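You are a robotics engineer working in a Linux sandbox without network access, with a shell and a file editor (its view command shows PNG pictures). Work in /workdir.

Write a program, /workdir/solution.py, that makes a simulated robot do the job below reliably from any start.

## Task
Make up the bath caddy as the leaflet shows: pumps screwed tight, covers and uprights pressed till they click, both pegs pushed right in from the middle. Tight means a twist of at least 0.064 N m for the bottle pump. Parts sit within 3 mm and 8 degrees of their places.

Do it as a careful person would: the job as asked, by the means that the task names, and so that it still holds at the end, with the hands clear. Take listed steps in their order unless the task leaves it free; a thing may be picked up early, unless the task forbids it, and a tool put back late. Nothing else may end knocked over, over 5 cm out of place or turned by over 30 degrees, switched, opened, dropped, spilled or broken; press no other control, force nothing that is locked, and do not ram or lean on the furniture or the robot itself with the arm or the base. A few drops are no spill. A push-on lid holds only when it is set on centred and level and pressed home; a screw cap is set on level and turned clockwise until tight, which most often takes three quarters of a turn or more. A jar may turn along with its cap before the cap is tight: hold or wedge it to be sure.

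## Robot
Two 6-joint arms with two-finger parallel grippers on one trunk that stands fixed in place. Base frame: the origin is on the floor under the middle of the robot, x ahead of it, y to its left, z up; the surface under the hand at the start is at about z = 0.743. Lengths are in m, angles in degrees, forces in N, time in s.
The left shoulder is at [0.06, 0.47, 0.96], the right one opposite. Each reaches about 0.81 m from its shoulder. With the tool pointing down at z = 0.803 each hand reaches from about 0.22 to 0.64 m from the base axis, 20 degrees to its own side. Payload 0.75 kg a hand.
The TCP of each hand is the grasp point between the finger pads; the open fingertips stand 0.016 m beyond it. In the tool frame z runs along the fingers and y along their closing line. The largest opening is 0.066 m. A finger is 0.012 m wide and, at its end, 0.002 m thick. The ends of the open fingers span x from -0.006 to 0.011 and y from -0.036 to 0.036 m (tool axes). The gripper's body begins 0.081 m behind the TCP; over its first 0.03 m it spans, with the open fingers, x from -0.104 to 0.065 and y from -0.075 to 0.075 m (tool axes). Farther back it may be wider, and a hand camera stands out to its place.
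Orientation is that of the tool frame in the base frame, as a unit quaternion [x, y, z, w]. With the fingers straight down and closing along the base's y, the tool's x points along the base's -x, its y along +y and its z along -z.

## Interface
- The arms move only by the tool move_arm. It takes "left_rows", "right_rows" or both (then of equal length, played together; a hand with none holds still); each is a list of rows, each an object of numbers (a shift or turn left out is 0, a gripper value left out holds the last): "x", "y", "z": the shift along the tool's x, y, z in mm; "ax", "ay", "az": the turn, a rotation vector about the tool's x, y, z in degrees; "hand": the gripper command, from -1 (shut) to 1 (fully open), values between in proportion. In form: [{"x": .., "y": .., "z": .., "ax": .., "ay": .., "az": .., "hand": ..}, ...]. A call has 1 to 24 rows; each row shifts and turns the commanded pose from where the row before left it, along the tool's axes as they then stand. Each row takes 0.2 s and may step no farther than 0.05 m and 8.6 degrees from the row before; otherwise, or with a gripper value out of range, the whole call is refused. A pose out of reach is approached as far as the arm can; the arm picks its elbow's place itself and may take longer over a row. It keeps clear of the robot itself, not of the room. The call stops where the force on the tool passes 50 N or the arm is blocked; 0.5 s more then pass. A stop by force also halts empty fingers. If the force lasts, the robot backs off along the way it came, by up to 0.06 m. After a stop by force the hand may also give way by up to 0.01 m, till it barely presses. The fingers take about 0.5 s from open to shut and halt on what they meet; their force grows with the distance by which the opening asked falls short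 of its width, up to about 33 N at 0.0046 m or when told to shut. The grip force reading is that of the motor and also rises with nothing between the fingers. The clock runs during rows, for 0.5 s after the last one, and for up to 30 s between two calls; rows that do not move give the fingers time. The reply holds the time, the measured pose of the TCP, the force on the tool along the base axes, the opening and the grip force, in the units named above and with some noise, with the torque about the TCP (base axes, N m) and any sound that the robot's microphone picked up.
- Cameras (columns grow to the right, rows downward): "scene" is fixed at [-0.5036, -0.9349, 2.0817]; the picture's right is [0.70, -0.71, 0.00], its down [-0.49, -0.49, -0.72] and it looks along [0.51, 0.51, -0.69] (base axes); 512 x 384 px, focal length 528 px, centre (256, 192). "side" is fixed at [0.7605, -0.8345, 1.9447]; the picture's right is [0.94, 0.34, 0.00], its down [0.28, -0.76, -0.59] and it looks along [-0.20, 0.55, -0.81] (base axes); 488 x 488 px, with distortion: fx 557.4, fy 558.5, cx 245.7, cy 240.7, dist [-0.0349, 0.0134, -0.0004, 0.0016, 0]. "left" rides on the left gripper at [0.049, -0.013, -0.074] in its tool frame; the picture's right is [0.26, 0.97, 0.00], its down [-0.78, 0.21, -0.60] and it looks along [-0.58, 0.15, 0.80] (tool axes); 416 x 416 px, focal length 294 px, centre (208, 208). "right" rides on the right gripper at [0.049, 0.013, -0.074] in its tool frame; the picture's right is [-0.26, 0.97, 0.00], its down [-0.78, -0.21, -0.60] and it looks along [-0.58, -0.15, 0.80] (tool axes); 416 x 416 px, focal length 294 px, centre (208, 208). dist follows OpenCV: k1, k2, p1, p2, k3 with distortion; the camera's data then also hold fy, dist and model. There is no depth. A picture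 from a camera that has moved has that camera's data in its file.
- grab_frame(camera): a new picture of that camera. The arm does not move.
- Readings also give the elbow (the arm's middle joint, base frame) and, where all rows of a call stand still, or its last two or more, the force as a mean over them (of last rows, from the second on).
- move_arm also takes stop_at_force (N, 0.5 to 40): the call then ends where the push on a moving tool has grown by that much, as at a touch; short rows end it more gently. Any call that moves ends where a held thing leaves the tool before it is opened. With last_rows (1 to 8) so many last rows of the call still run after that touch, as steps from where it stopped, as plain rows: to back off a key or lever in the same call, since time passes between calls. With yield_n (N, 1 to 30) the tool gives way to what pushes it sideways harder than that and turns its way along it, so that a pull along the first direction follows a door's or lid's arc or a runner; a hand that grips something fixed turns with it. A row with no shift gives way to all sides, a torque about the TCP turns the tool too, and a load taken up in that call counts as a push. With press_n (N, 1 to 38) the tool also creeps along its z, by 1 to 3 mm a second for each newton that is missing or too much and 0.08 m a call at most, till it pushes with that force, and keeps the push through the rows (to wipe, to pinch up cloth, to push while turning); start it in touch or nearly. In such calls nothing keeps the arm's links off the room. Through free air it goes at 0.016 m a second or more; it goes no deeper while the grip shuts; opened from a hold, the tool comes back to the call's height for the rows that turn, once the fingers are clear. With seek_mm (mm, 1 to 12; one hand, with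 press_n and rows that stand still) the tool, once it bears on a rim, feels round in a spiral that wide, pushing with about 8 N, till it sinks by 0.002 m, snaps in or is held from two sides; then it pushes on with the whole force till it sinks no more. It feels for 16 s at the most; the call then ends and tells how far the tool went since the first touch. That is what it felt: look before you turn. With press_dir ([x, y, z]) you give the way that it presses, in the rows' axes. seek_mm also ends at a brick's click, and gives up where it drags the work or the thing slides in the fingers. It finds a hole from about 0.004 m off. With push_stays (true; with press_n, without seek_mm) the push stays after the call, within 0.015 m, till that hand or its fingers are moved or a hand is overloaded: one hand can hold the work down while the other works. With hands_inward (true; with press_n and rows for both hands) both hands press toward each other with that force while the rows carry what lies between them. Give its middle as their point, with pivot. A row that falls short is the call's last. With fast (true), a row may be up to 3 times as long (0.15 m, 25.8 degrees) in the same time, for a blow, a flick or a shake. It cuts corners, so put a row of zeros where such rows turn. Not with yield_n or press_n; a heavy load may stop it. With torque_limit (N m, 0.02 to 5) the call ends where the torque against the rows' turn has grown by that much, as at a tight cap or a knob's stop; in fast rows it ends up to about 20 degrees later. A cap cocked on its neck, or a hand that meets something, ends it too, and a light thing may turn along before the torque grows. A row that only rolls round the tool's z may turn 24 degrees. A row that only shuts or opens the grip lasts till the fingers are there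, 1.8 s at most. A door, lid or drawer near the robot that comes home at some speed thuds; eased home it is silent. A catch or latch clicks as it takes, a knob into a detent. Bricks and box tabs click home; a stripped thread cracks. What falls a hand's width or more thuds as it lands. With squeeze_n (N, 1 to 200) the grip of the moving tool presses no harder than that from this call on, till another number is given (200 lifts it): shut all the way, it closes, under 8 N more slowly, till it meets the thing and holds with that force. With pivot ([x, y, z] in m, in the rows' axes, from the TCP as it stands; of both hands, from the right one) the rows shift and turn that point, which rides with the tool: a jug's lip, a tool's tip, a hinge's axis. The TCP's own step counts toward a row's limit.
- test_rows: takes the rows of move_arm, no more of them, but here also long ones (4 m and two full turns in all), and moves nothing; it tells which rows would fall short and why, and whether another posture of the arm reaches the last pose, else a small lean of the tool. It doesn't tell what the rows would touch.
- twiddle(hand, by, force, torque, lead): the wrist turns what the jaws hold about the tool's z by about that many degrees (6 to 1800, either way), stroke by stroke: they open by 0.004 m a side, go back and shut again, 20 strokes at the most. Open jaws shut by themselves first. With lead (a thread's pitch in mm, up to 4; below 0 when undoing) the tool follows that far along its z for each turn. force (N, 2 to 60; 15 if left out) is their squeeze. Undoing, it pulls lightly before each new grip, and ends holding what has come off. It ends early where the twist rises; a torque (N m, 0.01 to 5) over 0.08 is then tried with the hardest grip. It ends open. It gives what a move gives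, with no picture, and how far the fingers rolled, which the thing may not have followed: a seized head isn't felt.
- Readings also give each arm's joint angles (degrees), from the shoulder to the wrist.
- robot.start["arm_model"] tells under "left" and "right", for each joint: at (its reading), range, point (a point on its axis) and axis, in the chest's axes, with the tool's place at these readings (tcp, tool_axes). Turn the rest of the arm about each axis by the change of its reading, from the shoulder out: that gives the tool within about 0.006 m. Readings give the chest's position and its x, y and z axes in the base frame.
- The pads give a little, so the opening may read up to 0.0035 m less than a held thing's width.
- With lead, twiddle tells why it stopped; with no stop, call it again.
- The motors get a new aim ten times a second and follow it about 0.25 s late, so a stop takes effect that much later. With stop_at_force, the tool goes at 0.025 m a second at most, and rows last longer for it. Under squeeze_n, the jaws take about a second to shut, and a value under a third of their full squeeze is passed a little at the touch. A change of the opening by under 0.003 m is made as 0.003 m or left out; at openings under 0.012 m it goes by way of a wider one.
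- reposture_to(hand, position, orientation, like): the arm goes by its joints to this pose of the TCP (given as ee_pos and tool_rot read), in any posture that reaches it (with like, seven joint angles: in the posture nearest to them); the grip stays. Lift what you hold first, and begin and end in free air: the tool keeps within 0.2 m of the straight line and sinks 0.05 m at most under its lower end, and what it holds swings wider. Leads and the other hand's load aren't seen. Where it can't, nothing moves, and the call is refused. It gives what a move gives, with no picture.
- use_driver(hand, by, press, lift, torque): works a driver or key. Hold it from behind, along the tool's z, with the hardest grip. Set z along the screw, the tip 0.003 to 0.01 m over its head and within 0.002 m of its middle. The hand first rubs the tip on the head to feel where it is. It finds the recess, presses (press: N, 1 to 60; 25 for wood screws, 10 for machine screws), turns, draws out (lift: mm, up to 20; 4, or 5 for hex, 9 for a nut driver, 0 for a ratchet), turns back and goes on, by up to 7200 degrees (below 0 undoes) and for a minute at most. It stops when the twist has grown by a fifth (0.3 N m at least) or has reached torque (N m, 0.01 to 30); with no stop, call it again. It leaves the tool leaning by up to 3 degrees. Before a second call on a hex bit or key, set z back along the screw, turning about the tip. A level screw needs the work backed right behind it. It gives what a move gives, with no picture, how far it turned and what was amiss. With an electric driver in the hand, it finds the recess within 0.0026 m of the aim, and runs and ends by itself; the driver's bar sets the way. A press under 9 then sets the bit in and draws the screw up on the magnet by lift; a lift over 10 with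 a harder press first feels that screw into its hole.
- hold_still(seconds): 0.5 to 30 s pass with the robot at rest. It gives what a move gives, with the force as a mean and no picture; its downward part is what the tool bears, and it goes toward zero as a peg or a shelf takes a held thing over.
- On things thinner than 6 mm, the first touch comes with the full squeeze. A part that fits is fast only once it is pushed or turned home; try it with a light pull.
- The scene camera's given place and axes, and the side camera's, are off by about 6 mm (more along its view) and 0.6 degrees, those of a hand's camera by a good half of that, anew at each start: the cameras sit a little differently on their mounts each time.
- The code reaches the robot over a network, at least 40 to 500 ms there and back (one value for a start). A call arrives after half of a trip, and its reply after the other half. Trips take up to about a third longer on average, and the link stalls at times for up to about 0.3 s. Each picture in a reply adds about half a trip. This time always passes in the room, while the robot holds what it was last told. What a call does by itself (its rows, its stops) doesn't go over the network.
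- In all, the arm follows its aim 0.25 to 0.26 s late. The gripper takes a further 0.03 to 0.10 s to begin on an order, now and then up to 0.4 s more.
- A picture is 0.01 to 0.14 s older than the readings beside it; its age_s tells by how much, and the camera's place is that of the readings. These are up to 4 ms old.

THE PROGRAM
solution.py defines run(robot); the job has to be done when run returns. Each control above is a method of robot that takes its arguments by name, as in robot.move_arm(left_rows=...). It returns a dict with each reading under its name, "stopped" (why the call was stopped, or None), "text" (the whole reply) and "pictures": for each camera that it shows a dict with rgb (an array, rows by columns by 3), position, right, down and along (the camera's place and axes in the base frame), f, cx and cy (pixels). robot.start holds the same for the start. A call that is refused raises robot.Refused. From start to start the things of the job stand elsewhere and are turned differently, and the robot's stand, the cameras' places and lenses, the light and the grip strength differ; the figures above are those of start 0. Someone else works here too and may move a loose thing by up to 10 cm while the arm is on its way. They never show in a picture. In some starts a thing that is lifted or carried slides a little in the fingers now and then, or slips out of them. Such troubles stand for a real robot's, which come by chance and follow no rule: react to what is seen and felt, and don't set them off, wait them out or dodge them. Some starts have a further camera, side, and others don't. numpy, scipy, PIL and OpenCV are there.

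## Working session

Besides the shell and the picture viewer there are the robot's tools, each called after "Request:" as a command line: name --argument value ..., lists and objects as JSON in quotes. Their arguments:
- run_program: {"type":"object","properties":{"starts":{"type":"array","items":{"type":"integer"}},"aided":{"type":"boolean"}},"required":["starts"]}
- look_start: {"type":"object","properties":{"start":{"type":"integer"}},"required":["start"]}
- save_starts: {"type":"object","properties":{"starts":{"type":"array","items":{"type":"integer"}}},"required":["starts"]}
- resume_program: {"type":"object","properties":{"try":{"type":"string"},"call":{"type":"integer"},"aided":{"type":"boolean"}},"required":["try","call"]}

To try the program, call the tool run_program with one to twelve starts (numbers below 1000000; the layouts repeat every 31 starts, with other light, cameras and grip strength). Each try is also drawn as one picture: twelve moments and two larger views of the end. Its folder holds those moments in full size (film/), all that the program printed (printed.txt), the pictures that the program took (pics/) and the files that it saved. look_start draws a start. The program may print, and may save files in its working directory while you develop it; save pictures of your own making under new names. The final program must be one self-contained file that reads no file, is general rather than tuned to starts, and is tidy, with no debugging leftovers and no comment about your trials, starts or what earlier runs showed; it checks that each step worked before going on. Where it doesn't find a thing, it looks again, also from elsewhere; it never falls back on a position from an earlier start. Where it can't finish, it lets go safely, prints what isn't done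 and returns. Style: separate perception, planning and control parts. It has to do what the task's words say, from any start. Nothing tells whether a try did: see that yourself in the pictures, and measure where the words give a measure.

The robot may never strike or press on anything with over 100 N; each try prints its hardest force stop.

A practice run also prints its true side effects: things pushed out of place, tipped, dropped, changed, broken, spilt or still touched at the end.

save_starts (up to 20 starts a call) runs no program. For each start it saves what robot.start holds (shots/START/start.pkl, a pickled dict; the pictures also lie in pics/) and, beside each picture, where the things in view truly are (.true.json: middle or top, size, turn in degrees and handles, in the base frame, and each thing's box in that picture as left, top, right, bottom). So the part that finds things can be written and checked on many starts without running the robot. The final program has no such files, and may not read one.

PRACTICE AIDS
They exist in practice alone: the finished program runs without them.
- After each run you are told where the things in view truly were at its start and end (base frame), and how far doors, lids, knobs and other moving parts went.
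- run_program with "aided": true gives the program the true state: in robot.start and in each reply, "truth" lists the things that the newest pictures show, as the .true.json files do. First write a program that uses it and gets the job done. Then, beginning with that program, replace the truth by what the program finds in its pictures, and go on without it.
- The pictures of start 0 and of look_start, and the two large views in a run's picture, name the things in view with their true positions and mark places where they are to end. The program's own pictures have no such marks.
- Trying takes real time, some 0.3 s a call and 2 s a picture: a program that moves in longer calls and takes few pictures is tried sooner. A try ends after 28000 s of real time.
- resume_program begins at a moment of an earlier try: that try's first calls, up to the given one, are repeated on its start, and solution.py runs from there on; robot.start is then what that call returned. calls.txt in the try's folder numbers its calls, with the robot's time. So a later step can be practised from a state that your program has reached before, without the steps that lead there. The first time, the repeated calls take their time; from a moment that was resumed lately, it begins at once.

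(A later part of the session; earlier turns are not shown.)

View /workdir/tmp/m.png

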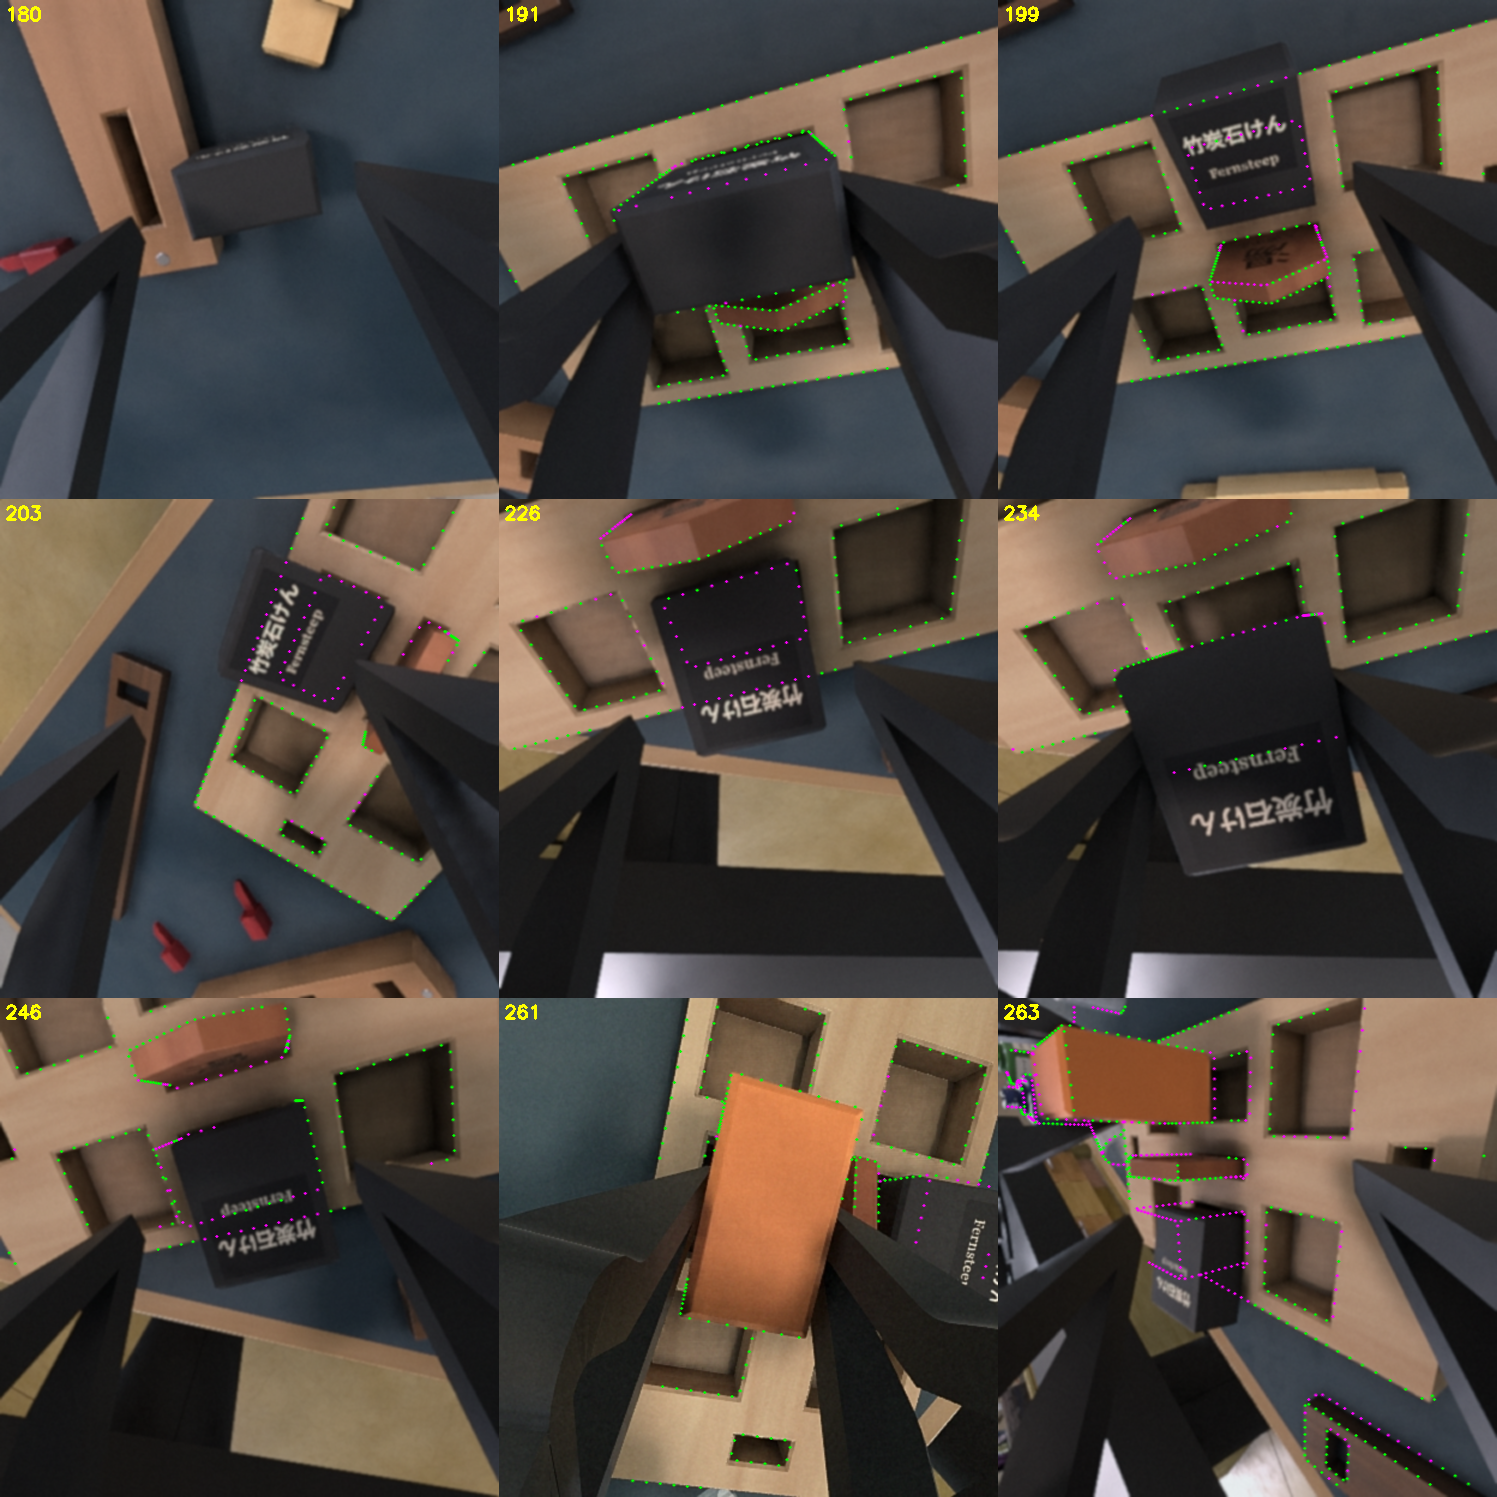

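```bash
cd /workdir && wc -l src/*.py && cat src/80_handling.py
```

```text
    28 src/00_header.py
    86 src/10_geometry.py
   185 src/20_kinematics.py
   111 src/30_shapes.py
   217 src/35_parts.py
   248 src/40_views.py
   112 src/42_calibrate.py
   239 src/44_detect.py
   210 src/48_world.py
   136 src/50_paths.py
   384 src/54_grasps.py
   133 src/56_pushes.py
   191 src/60_arm.py
   119 src/70_hands.py
   349 src/80_handling.py
   211 src/90_task.py
  2959 total
# ======================================================================================================
# Control: handling the parts
# ======================================================================================================

IN_HAND = np.r_[np.array([2, 0.3, 2]) * MM, np.radians([0.4, 4, 0.4])]     # how a thing can shift between the pads
PECKS = [(0, 0), (0, 0), (0, 0), (0, 1.2), (0, -1.2), (1.2, 0), (-1.2, 0)]  # millimetres off the aim, try by try
THREAD_LEAD, LONGEST_THREAD = 3.5, 1150                                     # millimetres a turn, and degrees
RUNNING_TORQUE, TIGHT_TORQUE, STALL_TORQUE = 0.06, 0.12, 0.42
PRESSES = (10, 17, 24, 31, 38)
HOLDING_FORCE = 8           # on a pump, so that the caddy does not turn with it


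def misfit(thing, pose):
    """By how many millimetres and degrees a thing is off a pose."""
    apart = np.linalg.norm(thing.middle - carry(pose, thing.shape.middle)) / MM
    relative = inverse(pose) @ thing.pose
    spin = wrap(heading(relative[:, 0]), thing.kind.period) if thing.kind.period else 0.0
    return apart, np.hypot(angle_between(relative[:3, 2], UP), spin)


def sits_at(thing, pose):
    apart, turned = misfit(thing, pose)
    return apart < 2.7 and turned < 6


def between_pads(load_pose, grasp):
    """The pose, near a load's, in which it lies flat and centred between the pads as its grasp has it."""
    offset = unscrew(shift(*-PAD) @ load_pose @ grasp @ shift(*PAD))
    return about(PAD, screw(offset * [1, 0, 1, 0, 1, 0])) @ inverse(grasp)


class Handler(Workplace):
    """Takes things up, puts them down, and fits and fastens them in the caddy."""

    def approach(self, hold):
        arm = self.take_turn(hold.hand)
        self.travel(arm, hold.above, hold.opening)
        return arm

    def sight_thing(self, arm, thing):
        """Fit a thing to a view from just above it, and make sure that it is still where it was."""
        world, view, before = self.world, self.look(arm), thing.pose
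        spread = leeway(4, 0.7, spin=6) if thing.rest.firm else leeway(4, 1, 2, 6)
        track([thing], [view], world.others(thing), spread, leeway(4, spin=5), 0.55)
        support = fit_lengthwise(thing, [view], world.others(thing), spread, 0.05)
        dev("sight", thing.kind.name, support, misfit(thing, before)) #DEV
        if support < 0.35:
            thing.pose = before
            world.doubts.append(thing.middle)
        world.note_changes(view)
        if world.doubts or misfit(thing, before)[0] > 6 or misfit(thing, before)[1] > 9:
            raise Trouble(f"things have moved at the {thing.kind.name}")
        return thing.pose @ inverse(before)

    def sight_load(self, arm, view, scatter=2):
        """Fit the load's pose in the fingers to their own camera's view; returns its support."""
        thing, frame = arm.load, arm.tool @ shift(*PAD)
        before = thing.pose = arm.tool @ between_pads(arm.load_pose, arm.grasp)
        support = track([thing], [view], self.world.others(thing), IN_HAND, IN_HAND * scatter, 0.6, frame)
        dev("load", support, unscrew(shift(*-PAD) @ inverse(arm.tool) @ thing.pose @ inverse(arm.load_pose) @ shift(*PAD)) * MD, "op", arm.opening / MM) #DEV
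        if support < 0.3:
            thing.pose = before
        arm.load_pose = inverse(arm.tool) @ thing.pose
        return support

    def sight_caddy(self, views, place):
        """Fit the caddy, and the parts that a place lies on, to the views; False if they show too little of it."""
        world = self.world
        if not world.shows(views, place):
            dev("unshown", world.shown) #DEV
            return False
        before = world.base.pose #DEV
        if not world.refit_caddy(views):
            dev("caddy", world.base.score, world.shown) #DEV
            world.doubts.append(world.base.middle)
            raise Trouble("the caddy is not where it was")
        dev("caddy", world.base.score, world.shown, pose_gap(before, world.base.pose) * MD) #DEV
        for view in views:
            world.align(view)
        for host in world.hosts(place):
            before = host.middle #DEV
            world.refit_seated(host, views)
            dev("host", (host.middle - before) / MM) #DEV
        return True

    def watch(self, arm, place):
        """Have the other hand look from the side at how the load stands to its place."""
        world, thing, onlooker = self.world, arm.load, self.arms[OTHER[arm.hand]]
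        before = inverse(world.landing(place)) @ thing.pose #DEV
        with world.supposing([solid("gripper", *finger_solids(arm.opening), *BODY_SOLIDS, pose=arm.tool)]):
            views = self.look_at(onlooker, thing, place, 3)
            self.park(onlooker)
            if self.sight_caddy(views, place):
                spread = IN_HAND + leeway(1, 1, 0.1, 0.1)
                track([thing], views, world.others(thing), spread, spread, 0.6, arm.tool @ shift(*PAD))
                thing.score = fit_lengthwise(thing, views, world.others(thing), leeway(3, 1, 0.3, 0.3))
                if thing.score > 0.4:
                    arm.load_pose = inverse(arm.tool) @ thing.pose
                change = inverse(arm.tool) @ thing.pose @ inverse(world.landing(place) @ before) @ arm.tool #DEV
                dev("watch", thing.score, unscrew(shift(*-PAD) @ change @ shift(*PAD)) * MD, "foot", pose_gap(before, inverse(world.landing(place)) @ thing.pose) * MD) #DEV

    def pick(self, thing, hold):
        """Take a thing and lift it; returns the arm that has it."""
        arm = self.approach(hold)
        goal = self.sight_thing(arm, thing) @ hold.tool
        for stage in shift(*np.outer(hold.way_up, (0.72, 0.36, 0))) @ goal:
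            arm.glide(stage, pace=12.0)
            if arm.tool[2, 3] - stage[2, 3] > 5 * MM:
                dev("met", pose_gap(stage, arm.tool) * MD, pose_gap(goal, arm.tool) * MD) #DEV
                raise Trouble(f"the fingers have met something at the {thing.kind.name}")
        dev("down", pose_gap(goal, arm.tool) * MD, "op", arm.opening / MM, hold.opening / MM) #DEV
        arm.settle(goal, PAD, 1.6 * MM, 2)
        arm.jaws(0, thing.kind.squeeze)
        dev("shut", pose_gap(goal, arm.tool) * MD, "op", arm.opening / MM, hold.width / MM) #DEV
        tools, widths, _ = grasps(thing.kind, self.world.scale)
        if arm.shut:
            self.world.doubts.append(thing.middle)
            raise Trouble(f"the fingers have missed the {thing.kind.name}")
        grasp = arm.grasp = tools[hold.grasp]
        pose = min(alike(thing.kind, thing.pose), key=lambda pose: np.linalg.norm(pose_gap(pose @ grasp, goal)[3:]))
        arm.load, arm.load_pose = thing, between_pads(inverse(arm.tool) @ pose, grasp)
        self.lift(arm, hold)
        square = abs(arm.opening + MM - widths[hold.grasp]) < 2.5 * MM
        self.sight_load(arm, self.look(arm), 2 if square else 5)
        if not square:
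            raise Trouble(f"the {thing.kind.name} is askew in the fingers")
        return arm

    def lift(self, arm, hold):
        """Lift the load, but let go of it if a light pull does not move it."""
        thing, sidestep = arm.load, plan_sidestep(self.world, arm)
        start = shift(*sidestep) @ arm.tool
        if sidestep.any():
            dev("SIDESTEP", sidestep / MM) #DEV
            arm.glide(*shift(z=3 * MM) @ [arm.tool, start], pace=8.0, free=False)
        pull = 0.042 * np.linalg.norm(start[:3, 3] - shoulder(arm.hand))      # the arm is softer the farther it reaches
        arm.glide(shift(*pull * unit(hold.way_up)) @ start, free=False)
        dev("lift", pose_gap(start, arm.tool) * MD) #DEV
        if arm.tool[2, 3] - start[2, 3] < 7 * MM and thing is not self.world.base:
            self.release(arm, hold)
            self.world.doubts.append(thing.middle)
            raise Trouble(f"the {thing.kind.name} does not come up")
        arm.glide(shift(*hold.way_up) @ start)

    def release(self, arm, hold):
        """Let go of the load where it is, and rise clear of it."""
        arm.relax()
        arm.load = None
        arm.jaws(max(hold.opening, arm.opening + 5 * MM))
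        arm.rise(hold.way_up)

    def put_down(self, arm, pose):
        """Leave the load on the table at a pose."""
        thing, leave = arm.load, plan_leave(self.world, arm, [pose], TABLE_RISE)
        destination = leave.tool @ arm.load_pose
        self.travel(arm, leave.above)
        self.sight_load(arm, self.look(arm))
        goal = destination @ inverse(arm.load_pose)
        arm.glide(shift(z=0.03) @ goal, shift(z=-1.5 * MM) @ goal, pace=10.0, free=False)
        dev("put", pose_gap(goal, arm.tool) * MD) #DEV
        self.release(arm, leave)
        thing.pose = shift(*(thing.pose - destination)[:2, 3]) @ destination
        thing.rest = min(thing.kind.rests, key=lambda rest: abs(rest.attitude[2, 2] - destination[2, 2]))

    def push(self, thing, push):
        """Push or drag a thing over the mat with the fingertips."""
        dev("PUSH", thing.kind.name, push.hand, "cost", push.cost, "tilt", angle_between(pushing_tools(push.hand, push.spots)[0, :3, 2], -UP), "at", thing.middle / MM, heading(thing.pose[:3, 2]), "to", carry(push.outcome, thing.shape.middle) / MM, heading(push.outcome[:3, 2])) #DEV
        arm = self.approach(push)
        start, *way = pushing_tools(arm.hand, carry(self.sight_thing(arm, thing), push.spots))
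        self.world.doubts.append(thing.middle)
        arm.glide(start, pace=6.0, free=False)
        dev("pushed", pose_gap(start, arm.tool) * MD) #DEV
        if arm.tool[2, 3] - start[2, 3] > 15 * MM:
            raise Trouble(f"the fingers do not get down to the {thing.kind.name}")
        arm.glide(*way, pace=6.0, free=False)
        dev("pushed", pose_gap(way[-1], arm.tool) * MD) #DEV
        thing.pose = push.outcome
        arm.relax()
        arm.rise(0.04 * UP)

    def hover(self, arm, goal):
        arm.glide(goal, pace=8.0)
        arm.settle(goal, carry(arm.load_pose, arm.load.shape.corners), 0.9 * MM)
        dev("over", pose_gap(goal @ arm.load_pose, arm.load.pose) * MD) #DEV

    def sinks_past(self, arm, goal, gate):
        arm.glide(shift(z=gate - 10 * MM) @ goal, pace=6.0, free=False)
        dev("gate", gate / MM, pose_gap(goal @ arm.load_pose, arm.load.pose) * MD) #DEV
        return arm.tool[2, 3] - goal[2, 3] < gate - 5 * MM

    def rubs_in(self, arm, goal, gate):
        """Rub the load lightly round on the rim that bars it; returns whether it has dropped in."""
        height = arm.tool[2, 3] - goal[2, 3] - 2.5 * MM
        spiral = (turn("z", np.linspace(0, 900, 31)) @ shift(np.linspace(2, 5.5, 31) * MM, 0, height))[:, :3, 3]
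        arm.follow(posture(arm.hand, shift(*spiral.T) @ goal), pace=4.0, free=False)
        dev("rubbed") #DEV
        return self.sinks_past(arm, goal, gate)

    def lower_through(self, arm, goal, gates):
        """Lower the load to the goal through openings at those heights; returns the height of one that bars it."""
        for passed, gate in zip((None, *gates), gates):
            self.hover(arm, shift(z=gate + 5 * MM) @ goal)
            if passed and arm.tool[2, 3] - goal[2, 3] > gate + 8.5 * MM:    # it has only slid up between the pads
                return passed
            if not (self.sinks_past(arm, goal, gate) or (gate == gates[-1] and self.rubs_in(arm, goal, gate))):
                return gate
        arm.glide(shift(z=-3 * MM) @ goal, pace=6.0, free=False)
        dev("bottom", pose_gap(goal @ arm.load_pose, arm.load.pose) * MD) #DEV
        return None

    def slide_in(self, arm, goal, way):
        """Set the load down at the goal, and slide it a way from there."""
        self.hover(arm, shift(z=5 * MM) @ goal)
        arm.glide(shift(z=0.5 * MM) @ goal, pace=6.0, free=False)
        dev("landed", pose_gap(goal @ arm.load_pose, arm.load.pose) * MD) #DEV
        arm.glide(shift(*way - 0.5 * MM * UP) @ goal, pace=4.0, free=False)
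        dev("slid", 1.0, pose_gap(goal @ arm.load_pose, arm.load.pose) * MD) #DEV

    def insert(self, arm, place):
        """Bring the load into its place and let go of it there."""
        world, thing, size = self.world, arm.load, MM * self.world.scale
        leave = plan_leave(world, arm, [world.landing(place)], place.rise(world.scale))
        facing = inverse(world.landing(place)) @ leave.tool @ arm.load_pose
        gates = [gate * size for gate in place.gates]
        self.travel(arm, leave.above)
        view = self.look(arm)
        sure = self.sight_load(arm, view) > 0.5 and self.sight_caddy([view], place) and not place.short
        for attempt, (x, y) in enumerate(PECKS):
            if attempt or not sure:
                self.watch(arm, place)
            goal, barred = world.landing(place) @ shift(x * MM, y * MM) @ facing @ inverse(arm.load_pose), None
            if place.short:
                self.slide_in(arm, goal, 0.8 * (world.seat(place) - world.landing(place))[:3, 3])
            else:
                barred = self.lower_through(arm, goal, gates)
            if not barred:
                self.release(arm, leave)
                return
            arm.glide(shift(z=barred + 8 * MM) @ goal, pace=8.0)
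            gates = [gate for gate in gates if gate <= barred]
            if thing.kind.name == "cover" and len(gates) == len(place.gates):
                arm.load_pose = inverse(arm.tool) @ end_for_end(thing)
                arm.grasp = inverse(arm.load_pose)
                raise Trouble("the cover is upside down")
        raise Trouble(f"the {place} does not go in")

    def inspect(self, arm, thing, place, slack=0.0):
        """Whether a thing is seen to sit in a place, or to be short of that by no more than the slack."""
        world, others, views = self.world, self.world.others(thing), [self.look(arm)]
        shown = self.sight_caddy(views, place)
        thing.pose = world.nearest_seat(place, thing.pose, slack)
        support = shown and fit_things([thing], views, others, leeway(1.5, 1, 2, 2))
        dev("inspect", support, misfit(thing, world.nearest_seat(place, thing.pose, slack)), (inverse(world.seat(place)) @ thing.pose)[:3, 3] / MM) #DEV
        if support < 0.55 or not sits_at(thing, world.nearest_seat(place, thing.pose, slack)):
            views = self.look_at(arm, thing, place, 3)
            self.sight_caddy(views, place)
            support = track([thing], views, others, leeway(3, 3, 5, 5), leeway(6, 8, 8, 8), 0.6)
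            dev("inspect more", support, misfit(thing, world.nearest_seat(place, thing.pose, slack)), (inverse(world.seat(place)) @ thing.pose)[:3, 3] / MM) #DEV
            if support < 0.35:
                world.lose(thing)
                raise Trouble(f"the {thing.kind.name} is not where it was put")
        seat = world.nearest_seat(place, thing.pose, slack)
        if not sits_at(thing, seat):
            return False
        thing.pose = seat
        world.refit_seated(thing, views)
        return True

    def press_home(self, thing):
        """Press a thing down with the fingertips, harder and harder till it clicks; returns whether it is home."""
        hold = plan_press(self.world, thing)
        on_thing = inverse(thing.pose) @ hold.tool
        arm = self.approach(hold)
        self.sight_caddy([self.look(arm)], thing.place)
        goal, clicks, forces = thing.pose @ on_thing, arm.clicks, list(PRESSES)
        arm.glide(shift(z=5 * MM) @ goal, pace=10.0)
        arm.settle(shift(z=5 * MM) @ goal, PAD, 1.4 * MM, 2)
        arm.glide(shift(z=-2 * MM) @ goal, pace=4.0, free=False)
        while forces and arm.clicks == clicks and np.linalg.norm((arm.tool - goal)[:3, 3]) < 7 * MM:
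            force = forces[0] #DEV
            arm.bear_down(goal, forces.pop(0))
            dev("press", force, pose_gap(goal, arm.tool) * MD, arm.reply[arm.hand + "_force"]) #DEV
        arm.relax()
        arm.rise(hold.way_up)
        home = arm.clicks > clicks or not forces        # what bears the hardest press in its seat has clicked before
        return self.inspect(arm, thing, thing.place) and home

    def twist(self, arm, sweep, pace, torque):
        """Bear down on what the fingers hold and turn it clockwise; returns whether it resisted with that torque."""
        width, count = arm.opening, int(np.ceil(sweep / pace / 22))
        for _ in range(count):
            arm.bear_down(arm.tool, HOLDING_FORCE)      # this also unwinds the wrist, so the torque grows from nothing
            stopped = arm.roll(sweep / count, pace, THREAD_LEAD, torque_limit=torque)
            resisted = bool(stopped) or arm.torque > STALL_TORQUE or abs(arm.opening - width) > 0.6 * MM
            dev("twist", arm.torque, arm.reply[arm.hand + "_force"], (arm.opening - width) / MM) #DEV
            if resisted:
                break
        arm.relax()
        return resisted

    def screw_tight(self, pump, hold, sweep):
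        """Turn a pump stroke by stroke till it is tight; returns whether it then sits on its bottle."""
        world = self.world
        arm, before = self.approach(hold), pump.middle
        views = [self.look(arm)]
        self.sight_caddy(views, pump.place)
        fit_things([pump], views, world.others(pump), leeway(1.5, 0.5))
        grip = shift(*pump.middle - before) @ hold.tool
        lowest = grip[2, 3] - (pump.pose - world.seat(pump.place))[2, 3]
        turned, snug, stalls = 0.0, False, 0
        arm.glide(shift(z=0.04) @ grip, grip, pace=12.0)
        for _ in range(24):
            arm.settle(grip, np.zeros(3), MM)
            arm.jaws(0)
            roll, gripped, firmly = arm.motors[5], abs(arm.opening - hold.width) < 3 * MM, snug
            dev("grip", pose_gap(grip, arm.tool) * MD, arm.opening / MM) #DEV
            snug = gripped and self.twist(arm, *((33, 1.5, TIGHT_TORQUE) if firmly else (sweep, 4, RUNNING_TORQUE)))
            stroke = arm.motors[5] - roll
            turned += stroke
            stalled = snug and stroke < 15                      # resistance that comes later may be mere rubbing
            stalls = stalls * (stroke < 45) + stalled * (1 + firmly)
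            tight = stalls > 1 or turned > LONGEST_THREAD       # beyond that, the hardest grip slips on the collar
            dev("stroke", stroke, turned, snug, tight, pose_gap(grip, arm.tool)[:3] / MM, arm.opening / MM) #DEV
            arm.jaws(hold.opening)
            if tight or not gripped:
                break
            grip = shift(z=max(-THREAD_LEAD * MM * stroke / 360, lowest - grip[2, 3])) @ grip
            arm.roll(-stroke, 22)
        arm.rise(hold.way_up)
        world.follow_turn([self.look(arm)], pump)
        return self.inspect(arm, pump, pump.place) and tight

    def squeeze_home(self, peg):
        """Squeeze a peg right into its upright; returns whether its head then touches the tenon."""
        world = self.world
        hold = plan_squeeze(world, peg)
        on_peg = inverse(peg.pose) @ hold.tool
        arm = self.approach(hold)
        self.sight_caddy([self.look(arm)], peg.place)
        goal = peg.pose @ on_peg
        arm.glide(shift(z=0.02) @ goal, goal, pace=8.0)
        arm.settle(goal, PAD, MM)
        arm.jaws(0)
        gap = arm.opening - 33.4 * MM * world.scale
        dev("squeezed", pose_gap(goal, arm.tool) * MD, gap / MM) #DEV
        arm.jaws(hold.opening)
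        arm.rise(hold.way_up)
        peg.pose = world.seat(peg.place) @ shift(-max(gap, 0.0))
        return self.inspect(arm, peg, peg.place) and abs(gap + MM) < 2 * MM
```

```bash
cd /workdir && cat src/90_task.py
```

```text
# ======================================================================================================
# The task
# ======================================================================================================

TRIES, MOST_PUSHES = 8, 12
AWKWARD = 7                 # the cost of a hold that is used only if no better one can be brought about


class Job(Handler):
    """Follows the leaflet step by step, and recovers when a step goes wrong."""

    def __init__(self, robot, world):
        super().__init__(robot, world)
        self.setbacks = (Trouble, robot.Refused, ValueError, IndexError)    # the last two: a fit or plan without data
        self.finished = set()
        self.under_way = None       # the part that was last moved toward a place

    def persist(self, tries, action, *arguments):
        """Try an action until it says that it is done; returns whether it came to that."""
        for _ in range(tries):
            try:
                self.tidy_up()
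                if action(*arguments):
                    return True
            except self.setbacks as setback:
                print(f"Trying again: {setback}.")
                dev("TROUBLE", setback) #DEV
        return False

    def tidy_up(self):
        """Get the hands empty and clear, and the scene known."""
        world = self.world
        for arm in self.arms.values():
            if arm.lost:
                world.lose(arm.lost)
                arm.lost = None
            self.back_out(arm)
            thing = arm.load
            if thing:
                self.put_down(arm, plan_unloading(world, arm))
                world.doubts.append(thing.middle)
        self.clear_doubts()

    def get_bearings(self):
        if self.world.mat: return True #DEV
        self.survey()
        base = self.world.base
        base.pose = max(base.pose @ turn("z", [0, 180]), key=lambda pose: pose[0, 0] - pose[1, 0])
        return True

    def carry_out(self, move, place=None):
        """Pick a thing up and put it in its place, or else down on the table; returns the arm if it was placed."""
        thing, take = move.thing, move.take
        dev("MOVE", thing.kind.name, take.hand, take.grasp, "final" if move.final else "via", "cost", take.cost, move.cost, "at", thing.middle / MM, "tilt", angle_between(take.tool[:3, 2], -UP), "q", take.posture.round()) #DEV
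        self.world.failures[thing.kind, take.hand, take.grasp] += 1
        arm, placing = self.pick(thing, take), place and move.final
        if placing:
            self.insert(arm, place)
        else:
            self.put_down(arm, move.destination)
        self.world.failures[thing.kind, take.hand, take.grasp] -= 1
        return arm if placing else None

    def clear_away(self, things, coming):
        """Move one of the things to a spot that the coming ones leave free."""
        moves = (plan_clearing(self.world, thing, coming, skewed) for skewed in (False, True) for thing in things)
        move = next(filter(None, moves), None)
        if move:
            self.carry_out(move)
        return bool(move)

    def station_base(self):
        """One move toward having the base where the hands can do everything at it; True once it is there."""
        world, base, immovable = self.world, self.world.base, set()
        stations, takes = stations_for_base(world), takes_of(world, base) or takes_of(world, base, skewed=True)
        for pose, blockers in stations:
            if np.array_equal(pose, base.pose):
                return True
            cost, take, _ = best_pair(takes, holds(world, base.kind, pose, TABLE_RISE))
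            if cost < least_cost(takes) + 4 and immovable.isdisjoint(blockers):
                if not blockers:
                    self.carry_out(Move(base, take, pose, cost, False))
                    return False
                if self.clear_away(blockers, [Thing(base.kind, pose)]):
                    return False
                immovable.update(blockers)
        raise Trouble("there is no room for the base within reach")

    def fetch_early(self):
        """One move toward having no part where the filled caddy would hem it in; True once there is none."""
        world = self.world
        return not any(self.draw_in([thing]) or self.clear_away([thing], world.parts_before(thing))
                       for thing in world.loose if will_be_hemmed_in(world, thing))

    def plan_filling(self, place):
        """The best move that brings some loose part toward a place, or None."""
        world = self.world
        for skewed in (False, True):
            choices = {thing: takes_of(world, thing, skewed) for thing in world.spares(place)}
            order = {thing: least_cost(takes) - 9 * (thing is self.under_way) for thing, takes in choices.items()}
            if place.part == "upright":         # a standing upright may bar the way to the other one
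                order = {thing: order[thing] - 100 * reach_to(thing.middle) for thing in order}
            for thing, takes in sorted(choices.items(), key=lambda choice: order[choice[0]]):
                move = takes and plan_move(world, thing, takes, world.landing(place), place.rise(world.scale))
                if move:
                    return move
        return None

    def draw_in(self, things, bearable=AWKWARD):
        """Push one of the things toward the open if taking it where it lies costs more than is bearable."""
        world = self.world
        for thing in things:
            if least_cost(takes_of(world, thing)) > bearable and len(world.pushes[thing.kind]) < MOST_PUSHES:
                push = plan_push(world, thing)
                if push:
                    world.pushes[thing.kind].append(push.stroke)
                    before = thing.corners
                    self.push(thing, push)
                    self.clear_doubts()
                    world.vain_drags += push.dragging and distance_to(world.loose, before, 1.0).max() < 8 * MM
                    return True
        return False

    def make_way(self, place):
        """Clear away something that keeps the fingers from a place or from a part for it."""
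        world = self.world
        for thing in world.spares(place):
            for found in (holds(world, thing.kind, thing.pose, pick_rise(thing)),
                          holds(world, thing.kind, world.landing(place), place.rise(world.scale)),
                          skewed_holds(world, thing, pick_rise(thing))):
                if self.clear_away(*in_the_way(world, thing, found)):
                    return True
        return False

    def fill(self, place):
        """One move toward having the right part in a place; True once it is there."""
        world = self.world
        if world.occupant(place):
            return True
        for thing in world.spares(place):
            if sits_at(thing, world.nearest_seat(place, thing.pose, place.slack)):
                return self.accept(self.take_turn(nearer_hand(thing.middle)), thing, place)
        while self.draw_in(world.spares(place)):
            self.tidy_up()
        move = self.plan_filling(place)
        if (not move or move.take.cost > AWKWARD) and self.make_way(place):
            return False
        if not move:
            if world.lacking(KINDS[place.part]):
                self.search()
            elif not self.draw_in(world.spares(place), 0):
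                world.doubts += [thing.middle for thing in world.spares(place)]
                dev("TROUBLE", "no plan") #DEV
            return False
        self.under_way, clicks = move.thing, self.arms[move.take.hand].clicks
        arm = self.carry_out(move, place)
        return bool(arm) and self.accept(arm, move.thing, place, arm.clicks > clicks)

    def accept(self, arm, thing, place, clicked=False):
        """Count a thing as part of the caddy, provided that it is seen to sit in its place."""
        thing.rest = Rest(firm=False)
        if not self.inspect(arm, thing, place, place.slack):
            raise Trouble(f"the {place} does not sit right")
        thing.place = place
        if not place.fastening or (place.fastening == "press" and clicked):
            self.finished.add(place)
        return True

    def screw_on(self, pump):
        """Screw a pump tight, or else make room for that; True once it is tight."""
        hold, sweep = plan_stroke(self.world, pump)
        if not hold:
            self.clear_away(*in_the_way_of_turning(self.world, pump))
        return bool(hold) and self.screw_tight(pump, hold, sweep)

    def complete(self, place):
        """Fill a place and fasten its part; True once both are done."""
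        if self.fill(place) and place not in self.finished:
            fasten = {"screw": self.screw_on, "press": self.press_home, "squeeze": self.squeeze_home}[place.fastening]
            if not fasten(self.world.occupant(place)):
                raise Trouble(f"the {place} is not fast yet")
            self.finished.add(place)
        return place in self.finished

    def make_up_caddy(self):
        if not self.persist(3, self.get_bearings):
            return
        checkpoint(self, "survey") #DEV
        if len(self.world.caddy) == 1:
            self.persist(12, self.station_base)
            self.persist(TRIES, self.fetch_early)
        for step in LEAFLET:
            for place in step * 2:
                if place not in self.finished:
                    checkpoint(self, place) #DEV
                    self.persist(TRIES, self.complete, place)
            if not self.finished.issuperset(step):
                return

    def withdraw(self):
        for arm in self.arms.values():
            self.park(arm)
        return True


def run(robot):
    job = Job(robot, World(robot.start))
    job.make_up_caddy()
    job.persist(4, job.withdraw)
    undone = [str(place) for step in LEAFLET for place in step if place not in job.finished]
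    print("Not done: " + ", ".join(undone) + "." if undone else "The caddy is made up.")
```

```bash
cd /workdir && cat src/48_world.py src/70_hands.py
```

```text
# ======================================================================================================
# Perception: what is known of the scene
# ======================================================================================================

SURE = 0.48     # a thing that the pictures bear out less well than this is looked at again from close by


class World:
    """The table, the things on it, the kit's size and the arms' errors."""

    def __init__(self, start):
        self.calibration = {
            hand: Calibration(hand, inverse(read_tool(hand, start)) @ read_camera(start["pictures"][hand]))
            for hand in HANDS}
        self.table, self.scale = 0.743, 1.0
        self.base = self.mat = None
        self.things, self.colours = [], {}
        self.doubts = []                # spots round which the scene may have changed
        self.failures = Counter()       # by kind, hand and grasp
        self.pushes = defaultdict(list)     # the strokes that things of each kind have been given
        self.vain_drags = 0             # how often the fingertips have slid over a thing that they were to drag
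        self.rng = np.random.default_rng(0)

    @property
    def fixtures(self):
        return [thing for thing in self.things if not thing.kind.pinches]

    @property
    def caddy(self):
        return [self.base] + [thing for thing in self.things if thing.place]

    @property
    def loose(self):
        return self.others(*self.fixtures, *self.caddy)

    def topples(self, thing):
        """Whether a thing is an upright that stands on the bare table, where the least touch knocks it over."""
        return (thing.kind.name == "upright" and not thing.place and abs(thing.pose[2, 2]) > 0.9
                and distance_to(self.fixtures, thing.pose[:3, 3] + 0.01 * UP, 1.0) > 0)

    def named(self, name):
        return [thing for thing in self.things if thing.kind.name == name]

    def others(self, *things):
        return [thing for thing in self.things if thing not in things]

    def lacking(self, kind):
        return COUNT.get(kind.name, 1) - len(self.named(kind.name))

    def spares(self, place):
        return [thing for thing in self.loose if thing.kind.name == place.part]

    def occupant(self, place):
        return next((thing for thing in self.things if thing.place is place), None)

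    def hosts(self, place):
        """The parts of the caddy, other than the base, that a place lies on."""
        return [thing for thing in self.caddy[1:] if thing.kind.name.endswith(place.host)
                and (place.part == "handle" or np.allclose(thing.place.position[:2], place.position[:2], atol=10))]

    def seat(self, place):
        """The pose of a part that is home in its place, given how its hosts truly stand."""
        pose, hosts = self.base.pose @ place.seat(self.scale), self.hosts(place)
        if not hosts:
            return pose
        near_top = 0.92 * hosts[0].shape.corners[:, 2].max() * UP
        drawn = np.array([carry(self.base.pose @ host.place.seat(self.scale), near_top) for host in hosts])
        true = np.array([carry(host.pose, near_top) for host in hosts])
        spin = turn("z", heading(true[-1] - true[0]) - heading(drawn[-1] - drawn[0]))
        return shift(*(true - drawn).mean(0)[:2]) @ pose @ spin

    def parts_before(self, thing):
        """The parts, in their seats, that the leaflet puts in before a thing."""
        places = itertools.takewhile(lambda place: place.part != thing.kind.name, itertools.chain(*LEAFLET))
        return [Thing(KINDS[place.part], self.seat(place)) for place in places]

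    def landing(self, place):
        return self.seat(place) @ shift(-place.short * MM * self.scale, 0, place.proud * MM * self.scale)

    def nearest_seat(self, place, pose, slack):
        """Of the poses that are short of a place's seat by up to the slack, the one nearest to a given pose."""
        seat = self.seat(place)
        return seat @ shift(*np.clip((inverse(seat) @ pose)[:3, 3], np.minimum(slack, 0), np.maximum(slack, 0)))

    def rescale(self, rise, factor):
        self.table += rise
        self.scale *= factor
        for kind in KINDS.values():
            kind.shape.resize(factor)
        for thing in self.things:
            thing.pose = shift(z=rise) @ thing.pose

    def ground(self, pitch):
        """Points all over the table, as far as it is known."""
        points = np.array([(x, y, self.table)
                           for x in np.arange(0.24, 0.86, pitch) for y in np.arange(-0.66, 0.67, pitch)])
        return points[self.mat.distance(points) < 0] if self.mat else points

    @contextlib.contextmanager
    def supposing(self, added=(), gone=()):
        """For a while, have some things added to the scene and others gone."""
        things, self.things = self.things, [*self.others(*gone), *added]
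        try:
            yield
        finally:
            self.things = things

    def lose(self, thing):
        self.doubts.append(thing.middle)
        if thing is not self.base:
            self.things.remove(thing)

    def take_stock(self, views):
        """Calibrate the arms on the views of the whole table, and find everything in them."""
        refine_calibration(self, views)
        for hand in HANDS:
            self.colours[hand] = reference_colours([view for view in views if view.hand == hand], self.table)
        for view in views:
            view.label(*self.colours[view.hand])
        grid = ColourGrid(views, self.table, self.things)
        self.mat = find_mat(grid)
        self.things += find_leaflet(grid)
        self.find_lacking(views)
        refine_calibration(self, views)
        for thing in self.others(*self.named("leaflet")):
            if confirm(thing, views, self.others(thing)) < SURE:
                self.doubts.append(thing.middle)

    def find_lacking(self, views, area=WORK_AREA, floors=(0.0,), doubted=()):
        """Look in the views for whatever belongs to the kit and has no known place."""
        grid = ColourGrid(views, self.table, self.things, area)
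        for kind in filter(self.lacking, KINDS.values()):
            hints = [thing for thing in doubted if thing.kind is kind]
            self.things += detect(self, grid, kind, self.lacking(kind), self.things, floors, hints)
            if kind.name in ("handle", "upright"):
                grid = ColourGrid(views, self.table, self.things, area)

    def update(self, views, covered):
        """Bring up to date the part of the table whose points the views cover."""
        def within(thing, margin):
            return np.linalg.norm((covered - thing.middle)[:, :2], axis=1).min() < margin

        if within(self.base, 0.08) and not self.refit_caddy(best_views(self.base, views, 5)):
            self.find_caddy(views)
        doubted = [thing for thing in self.loose
                   if within(thing, 0.03) and confirm(thing, views, self.others(thing)) < 0.55]
        self.things = self.others(*doubted)
        area = np.array([covered.min(0) - 0.15, covered.max(0) + 0.15])[:, :2]
        decks = [thing for thing in self.caddy if thing.kind.name in ("base", "handle")]
        self.find_lacking(views, area, [0.0] + [deck.corners[:, 2].max() - self.table for deck in decks], doubted)

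    def refit_caddy(self, views):
        """Fit the base and all that sits in it, as one body, to the views; returns whether they bear that out."""
        caddy, pose = self.caddy, self.base.pose
        level = shift(*pose[:2, 3], self.table) @ turn("z", heading(pose[:, 0]))
        move_together(caddy, level @ inverse(pose))
        self.base.score = track(caddy, views, self.others(*caddy), leeway(3, 1, 0.2, 1.5), leeway(8, spin=3), 0.58)
        if self.base.score < 0.44:
            move_together(caddy, level @ inverse(self.base.pose))
        return self.base.score >= 0.44

    def follow_turn(self, views, pump):
        """Find how far the caddy has turned along with a pump that was screwed tight."""
        caddy, turns = self.caddy, np.outer(np.radians(np.arange(0, -50, -3)), [0, 0, 0, 0, 0, 1])
        best_fit(caddy, views, self.others(*caddy), leeway(3, 1, 0.2, 1.5), shift(*pump.middle), turns, 0.08, 0.58)

    def align(self, view):
        """Move a view's camera by the little that makes it agree with the caddy."""
        caddy, before = self.caddy, self.base.pose
        fit_things(caddy, [view], self.others(*caddy), leeway(0.7, 0.7, 0.1, 0.2), (3, 2))
        back = before @ inverse(self.base.pose)
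        move_together(caddy, back)
        view.place(back @ view.camera)

    def shows(self, views, place):
        """Whether the views take in enough of the caddy round a place."""
        spot = self.seat(place)[:2, 3]
        found = find_edges(views, self.caddy, self.things, 2)
        self.shown = sum(np.sum(np.linalg.norm(edges.linearised()[0][:, :2] - spot, axis=1) < 0.07) for edges in found) #DEV
        return sum(np.sum(np.linalg.norm(edges.linearised()[0][:, :2] - spot, axis=1) < 0.07) for edges in found) > 60

    def refit_seated(self, thing, views):
        """Fit a seated part, with what is fastened on top of it, within the play that its seat leaves."""
        stack = [thing] + [part for part in self.caddy[1:]
                           if part.place.host == "bottle" and thing in self.hosts(part.place)]
        play = leeway(0.3, tilt=1, spin=1) if thing.kind.name == "upright" else leeway(1, spin=2)
        fit_things(stack, views, self.others(*stack), play, (7, 4, 2), thing.pose)

    def find_caddy(self, views):
        """Look for the caddy anew by its outline on the mat."""
        base, caddy, others = self.base, self.caddy, self.others(*self.caddy)
        kind = replace(base.kind, colours=tuple({colour for thing in caddy for colour in thing.kind.colours}))
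        proposals = propose(self, ColourGrid(views, self.table, others), kind, kind.rests[0], 0.0, others, 10)
        start, trials = base.pose, [(0.4, base.pose)]
        for _, proposal in proposals:
            pose = max(proposal.pose @ turn("z", [0, 180]), key=lambda pose: pose[:, 0] @ start[:, 0])
            move_together(caddy, pose @ inverse(base.pose))
            support = fit_things(caddy, best_views(base, views, 5), others, leeway(), (12, 9, 7, 5, 3, 2))
            way = np.linalg.norm((base.pose - start)[:2, 3])
            trials.append((support - 2 * max(way - 0.11, 0), base.pose))        # a long way is unlikely
        move_together(caddy, max(trials, key=lambda trial: trial[0])[1] @ inverse(base.pose))

    def note_changes(self, view):
        """Put in doubt the places of loose things where a view shows the bare mat."""
        for thing in self.loose:
            if np.mean(view.room_at(carry(thing.pose, thing.shape.core)) > 1) > 0.7:
                others = self.others(thing)
                if (colour_support(thing, [view], others)[1] > 0.6
                        and edge_support(find_edges([view], [thing], others, 3)) < 0.2):
                    self.doubts.append(thing.middle)
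# ======================================================================================================
# Control: both arms among the things
# ======================================================================================================

PARKED = {hand: posture(hand, shift(0.29, 0.49 * SIDE[hand], 1.07) @ TOOL_DOWN) for hand in HANDS}
UNEXPLORED = solid("unexplored", block((230, 1000), 1600, (0, 935)))
LEAFLET_ZONE = solid("leaflet zone", np.vstack([block((590, 1200), 800, (0, 740)), block((830, 1200), 800, (0, 1340))]))


class Workplace:
    """The two arms and the world: moving about and looking."""

    def __init__(self, robot, world):
        self.world = world
        self.arms = {hand: Arm(robot, hand, world.calibration[hand]) for hand in HANDS}
        self.working = None

    def obstacles(self, arm):
        world = self.world
        unknown = [UNEXPLORED] * bool(world.mat is None or world.doubts) + [LEAFLET_ZONE] * (not world.named("leaflet"))
        other = self.arms[OTHER[arm.hand]]
        return world.others(arm.load) + unknown + [TRUNK, room_for_arm(other.hand, other.posture)]

    def travel(self, arm, goal, opening=None):
        if not opening and np.abs(arm.posture - goal).max() < 3:
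            return
        points = gripper_points(max(opening, arm.opening)) if opening else arm.outline()
        route = plan_route(self.world, arm.hand, arm.posture, goal, points, self.obstacles(arm))
        if route is None:
            raise Trouble(f"the {arm.hand} arm has no clear way")
        arm.follow(route[1:], opening=opening)

    def back_out(self, arm):
        """Lift the tool straight up until it is clear of everything."""
        tools = shift(z=np.arange(0, 0.13, 0.01)) @ arm.tool
        postures = posture(arm.hand, tools)
        count = max(1, int(np.cumprod(joint_margin(postures) > -5).sum()))
        gaps = distance_to(self.world.others(arm.load), carry(tools[:count], arm.outline()), 0.012).min(1)
        if gaps.argmax():
            arm.glide(tools[gaps.argmax()], free=False)

    def park(self, arm):
        self.travel(arm, PARKED[arm.hand])

    def take_turn(self, hand):
        """The arm of that hand, with the other one out of its way."""
        self.park(self.arms[OTHER[hand]])
        if self.working != hand:
            self.working = hand
            self.arms[hand].anchor()
        return self.arms[hand]

    def look(self, arm):
        view = arm.look()
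        return view.label(*self.world.colours[arm.hand]) if self.world.colours else view

    def tour(self, arm, postures):
        """Views from those of the postures that the arm can get to, and get away from again."""
        views, points = [], gripper_points(FULL_OPENING)
        for q in postures:
            if all(plan_route(self.world, arm.hand, q, end, points, self.obstacles(arm)) is not None
                   for end in (arm.posture, PARKED[arm.hand])):
                self.travel(arm, q, FULL_OPENING)
                views.append(self.look(arm))
        if not views:
            raise Trouble("there is no place to look from")
        return views

    def look_round(self, arm, targets, count, distances, variety=0.0):
        """Views from above of some points on the table."""
        world = self.world
        postures = lookouts(world, arm.hand, targets, distances, 25, self.obstacles(arm))
        chosen = plan_views(world, arm.hand, postures, targets, world.fixtures, count, arm.posture, variety)
        return self.tour(arm, chosen)

    def look_at(self, arm, thing, place, count):
        """Views from several sides of a thing, and of the caddy round its place."""
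        world = self.world
        own = carry(thing.pose, thing.shape.points)
        near = np.vstack([carry(part.pose, part.shape.points) for part in world.caddy])
        near = near[np.argsort(Thing(thing.kind, world.seat(place)).distance(near))[:300]]
        targets = np.vstack([world.rng.choice(own, 40), world.rng.choice(near, 20)])
        postures = lookouts(world, arm.hand, targets, (0.15, 0.32), 10, self.obstacles(arm))[:250]
        return self.tour(arm, plan_views(world, arm.hand, postures, targets, world.things, count, arm.posture, 0.0))

    def look_over_half(self, hand, count):
        ground = self.world.ground(0.04) + 0.03 * UP
        return self.look_round(self.take_turn(hand), ground[ground[:, 1] * SIDE[hand] > 0], count, (0.24, 0.42), 0.1)

    def survey(self):
        """Look over the table, calibrate both arms on the base, and find the kit."""
        world = self.world
        views, close_ups, sightings = [], [], []
        for hand in HANDS:
            views += self.look_over_half(hand, 13)
            sightings += [sight_base(view, world.table) for view in views[len(sightings):]]
            support, base = max(sightings, key=lambda sighting: sighting[0])
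            targets = carry(base.pose if support > 0.5 else shift(0.48, 0, world.table), rim(0, 0, 0.2, 0.12, 0.028))
            close_ups += self.look_round(self.arms[hand], targets, 11, (0.26, 0.4), 1.0)
        self.views = views, close_ups #DEV
        if not calibrate_on_base(world, close_ups):
            raise Trouble("the base is not to be seen")
        world.take_stock(views + close_ups)

    def clear_doubts(self):
        """Look closely wherever the scene may have changed."""
        world = self.world
        while world.doubts:
            spot, ground = world.doubts[0], world.ground(0.03) + 0.03 * UP
            near = ground[np.argsort(np.linalg.norm(ground - spot, axis=1))[:55]]
            world.update(self.look_round(self.take_turn(nearer_hand(spot)), near, 7, (0.22, 0.36)), near)
            world.doubts = [other for other in world.doubts if np.linalg.norm(other - spot) > 0.05]

    def search(self):
        """Look over the whole table again."""
        dev("TROUBLE", "search") #DEV
        views = [view for hand in HANDS for view in self.look_over_half(hand, 14)]
        self.world.update(views, self.world.ground(0.03))
        self.world.doubts += [thing.middle for thing in self.world.loose if thing.score < SURE]
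```

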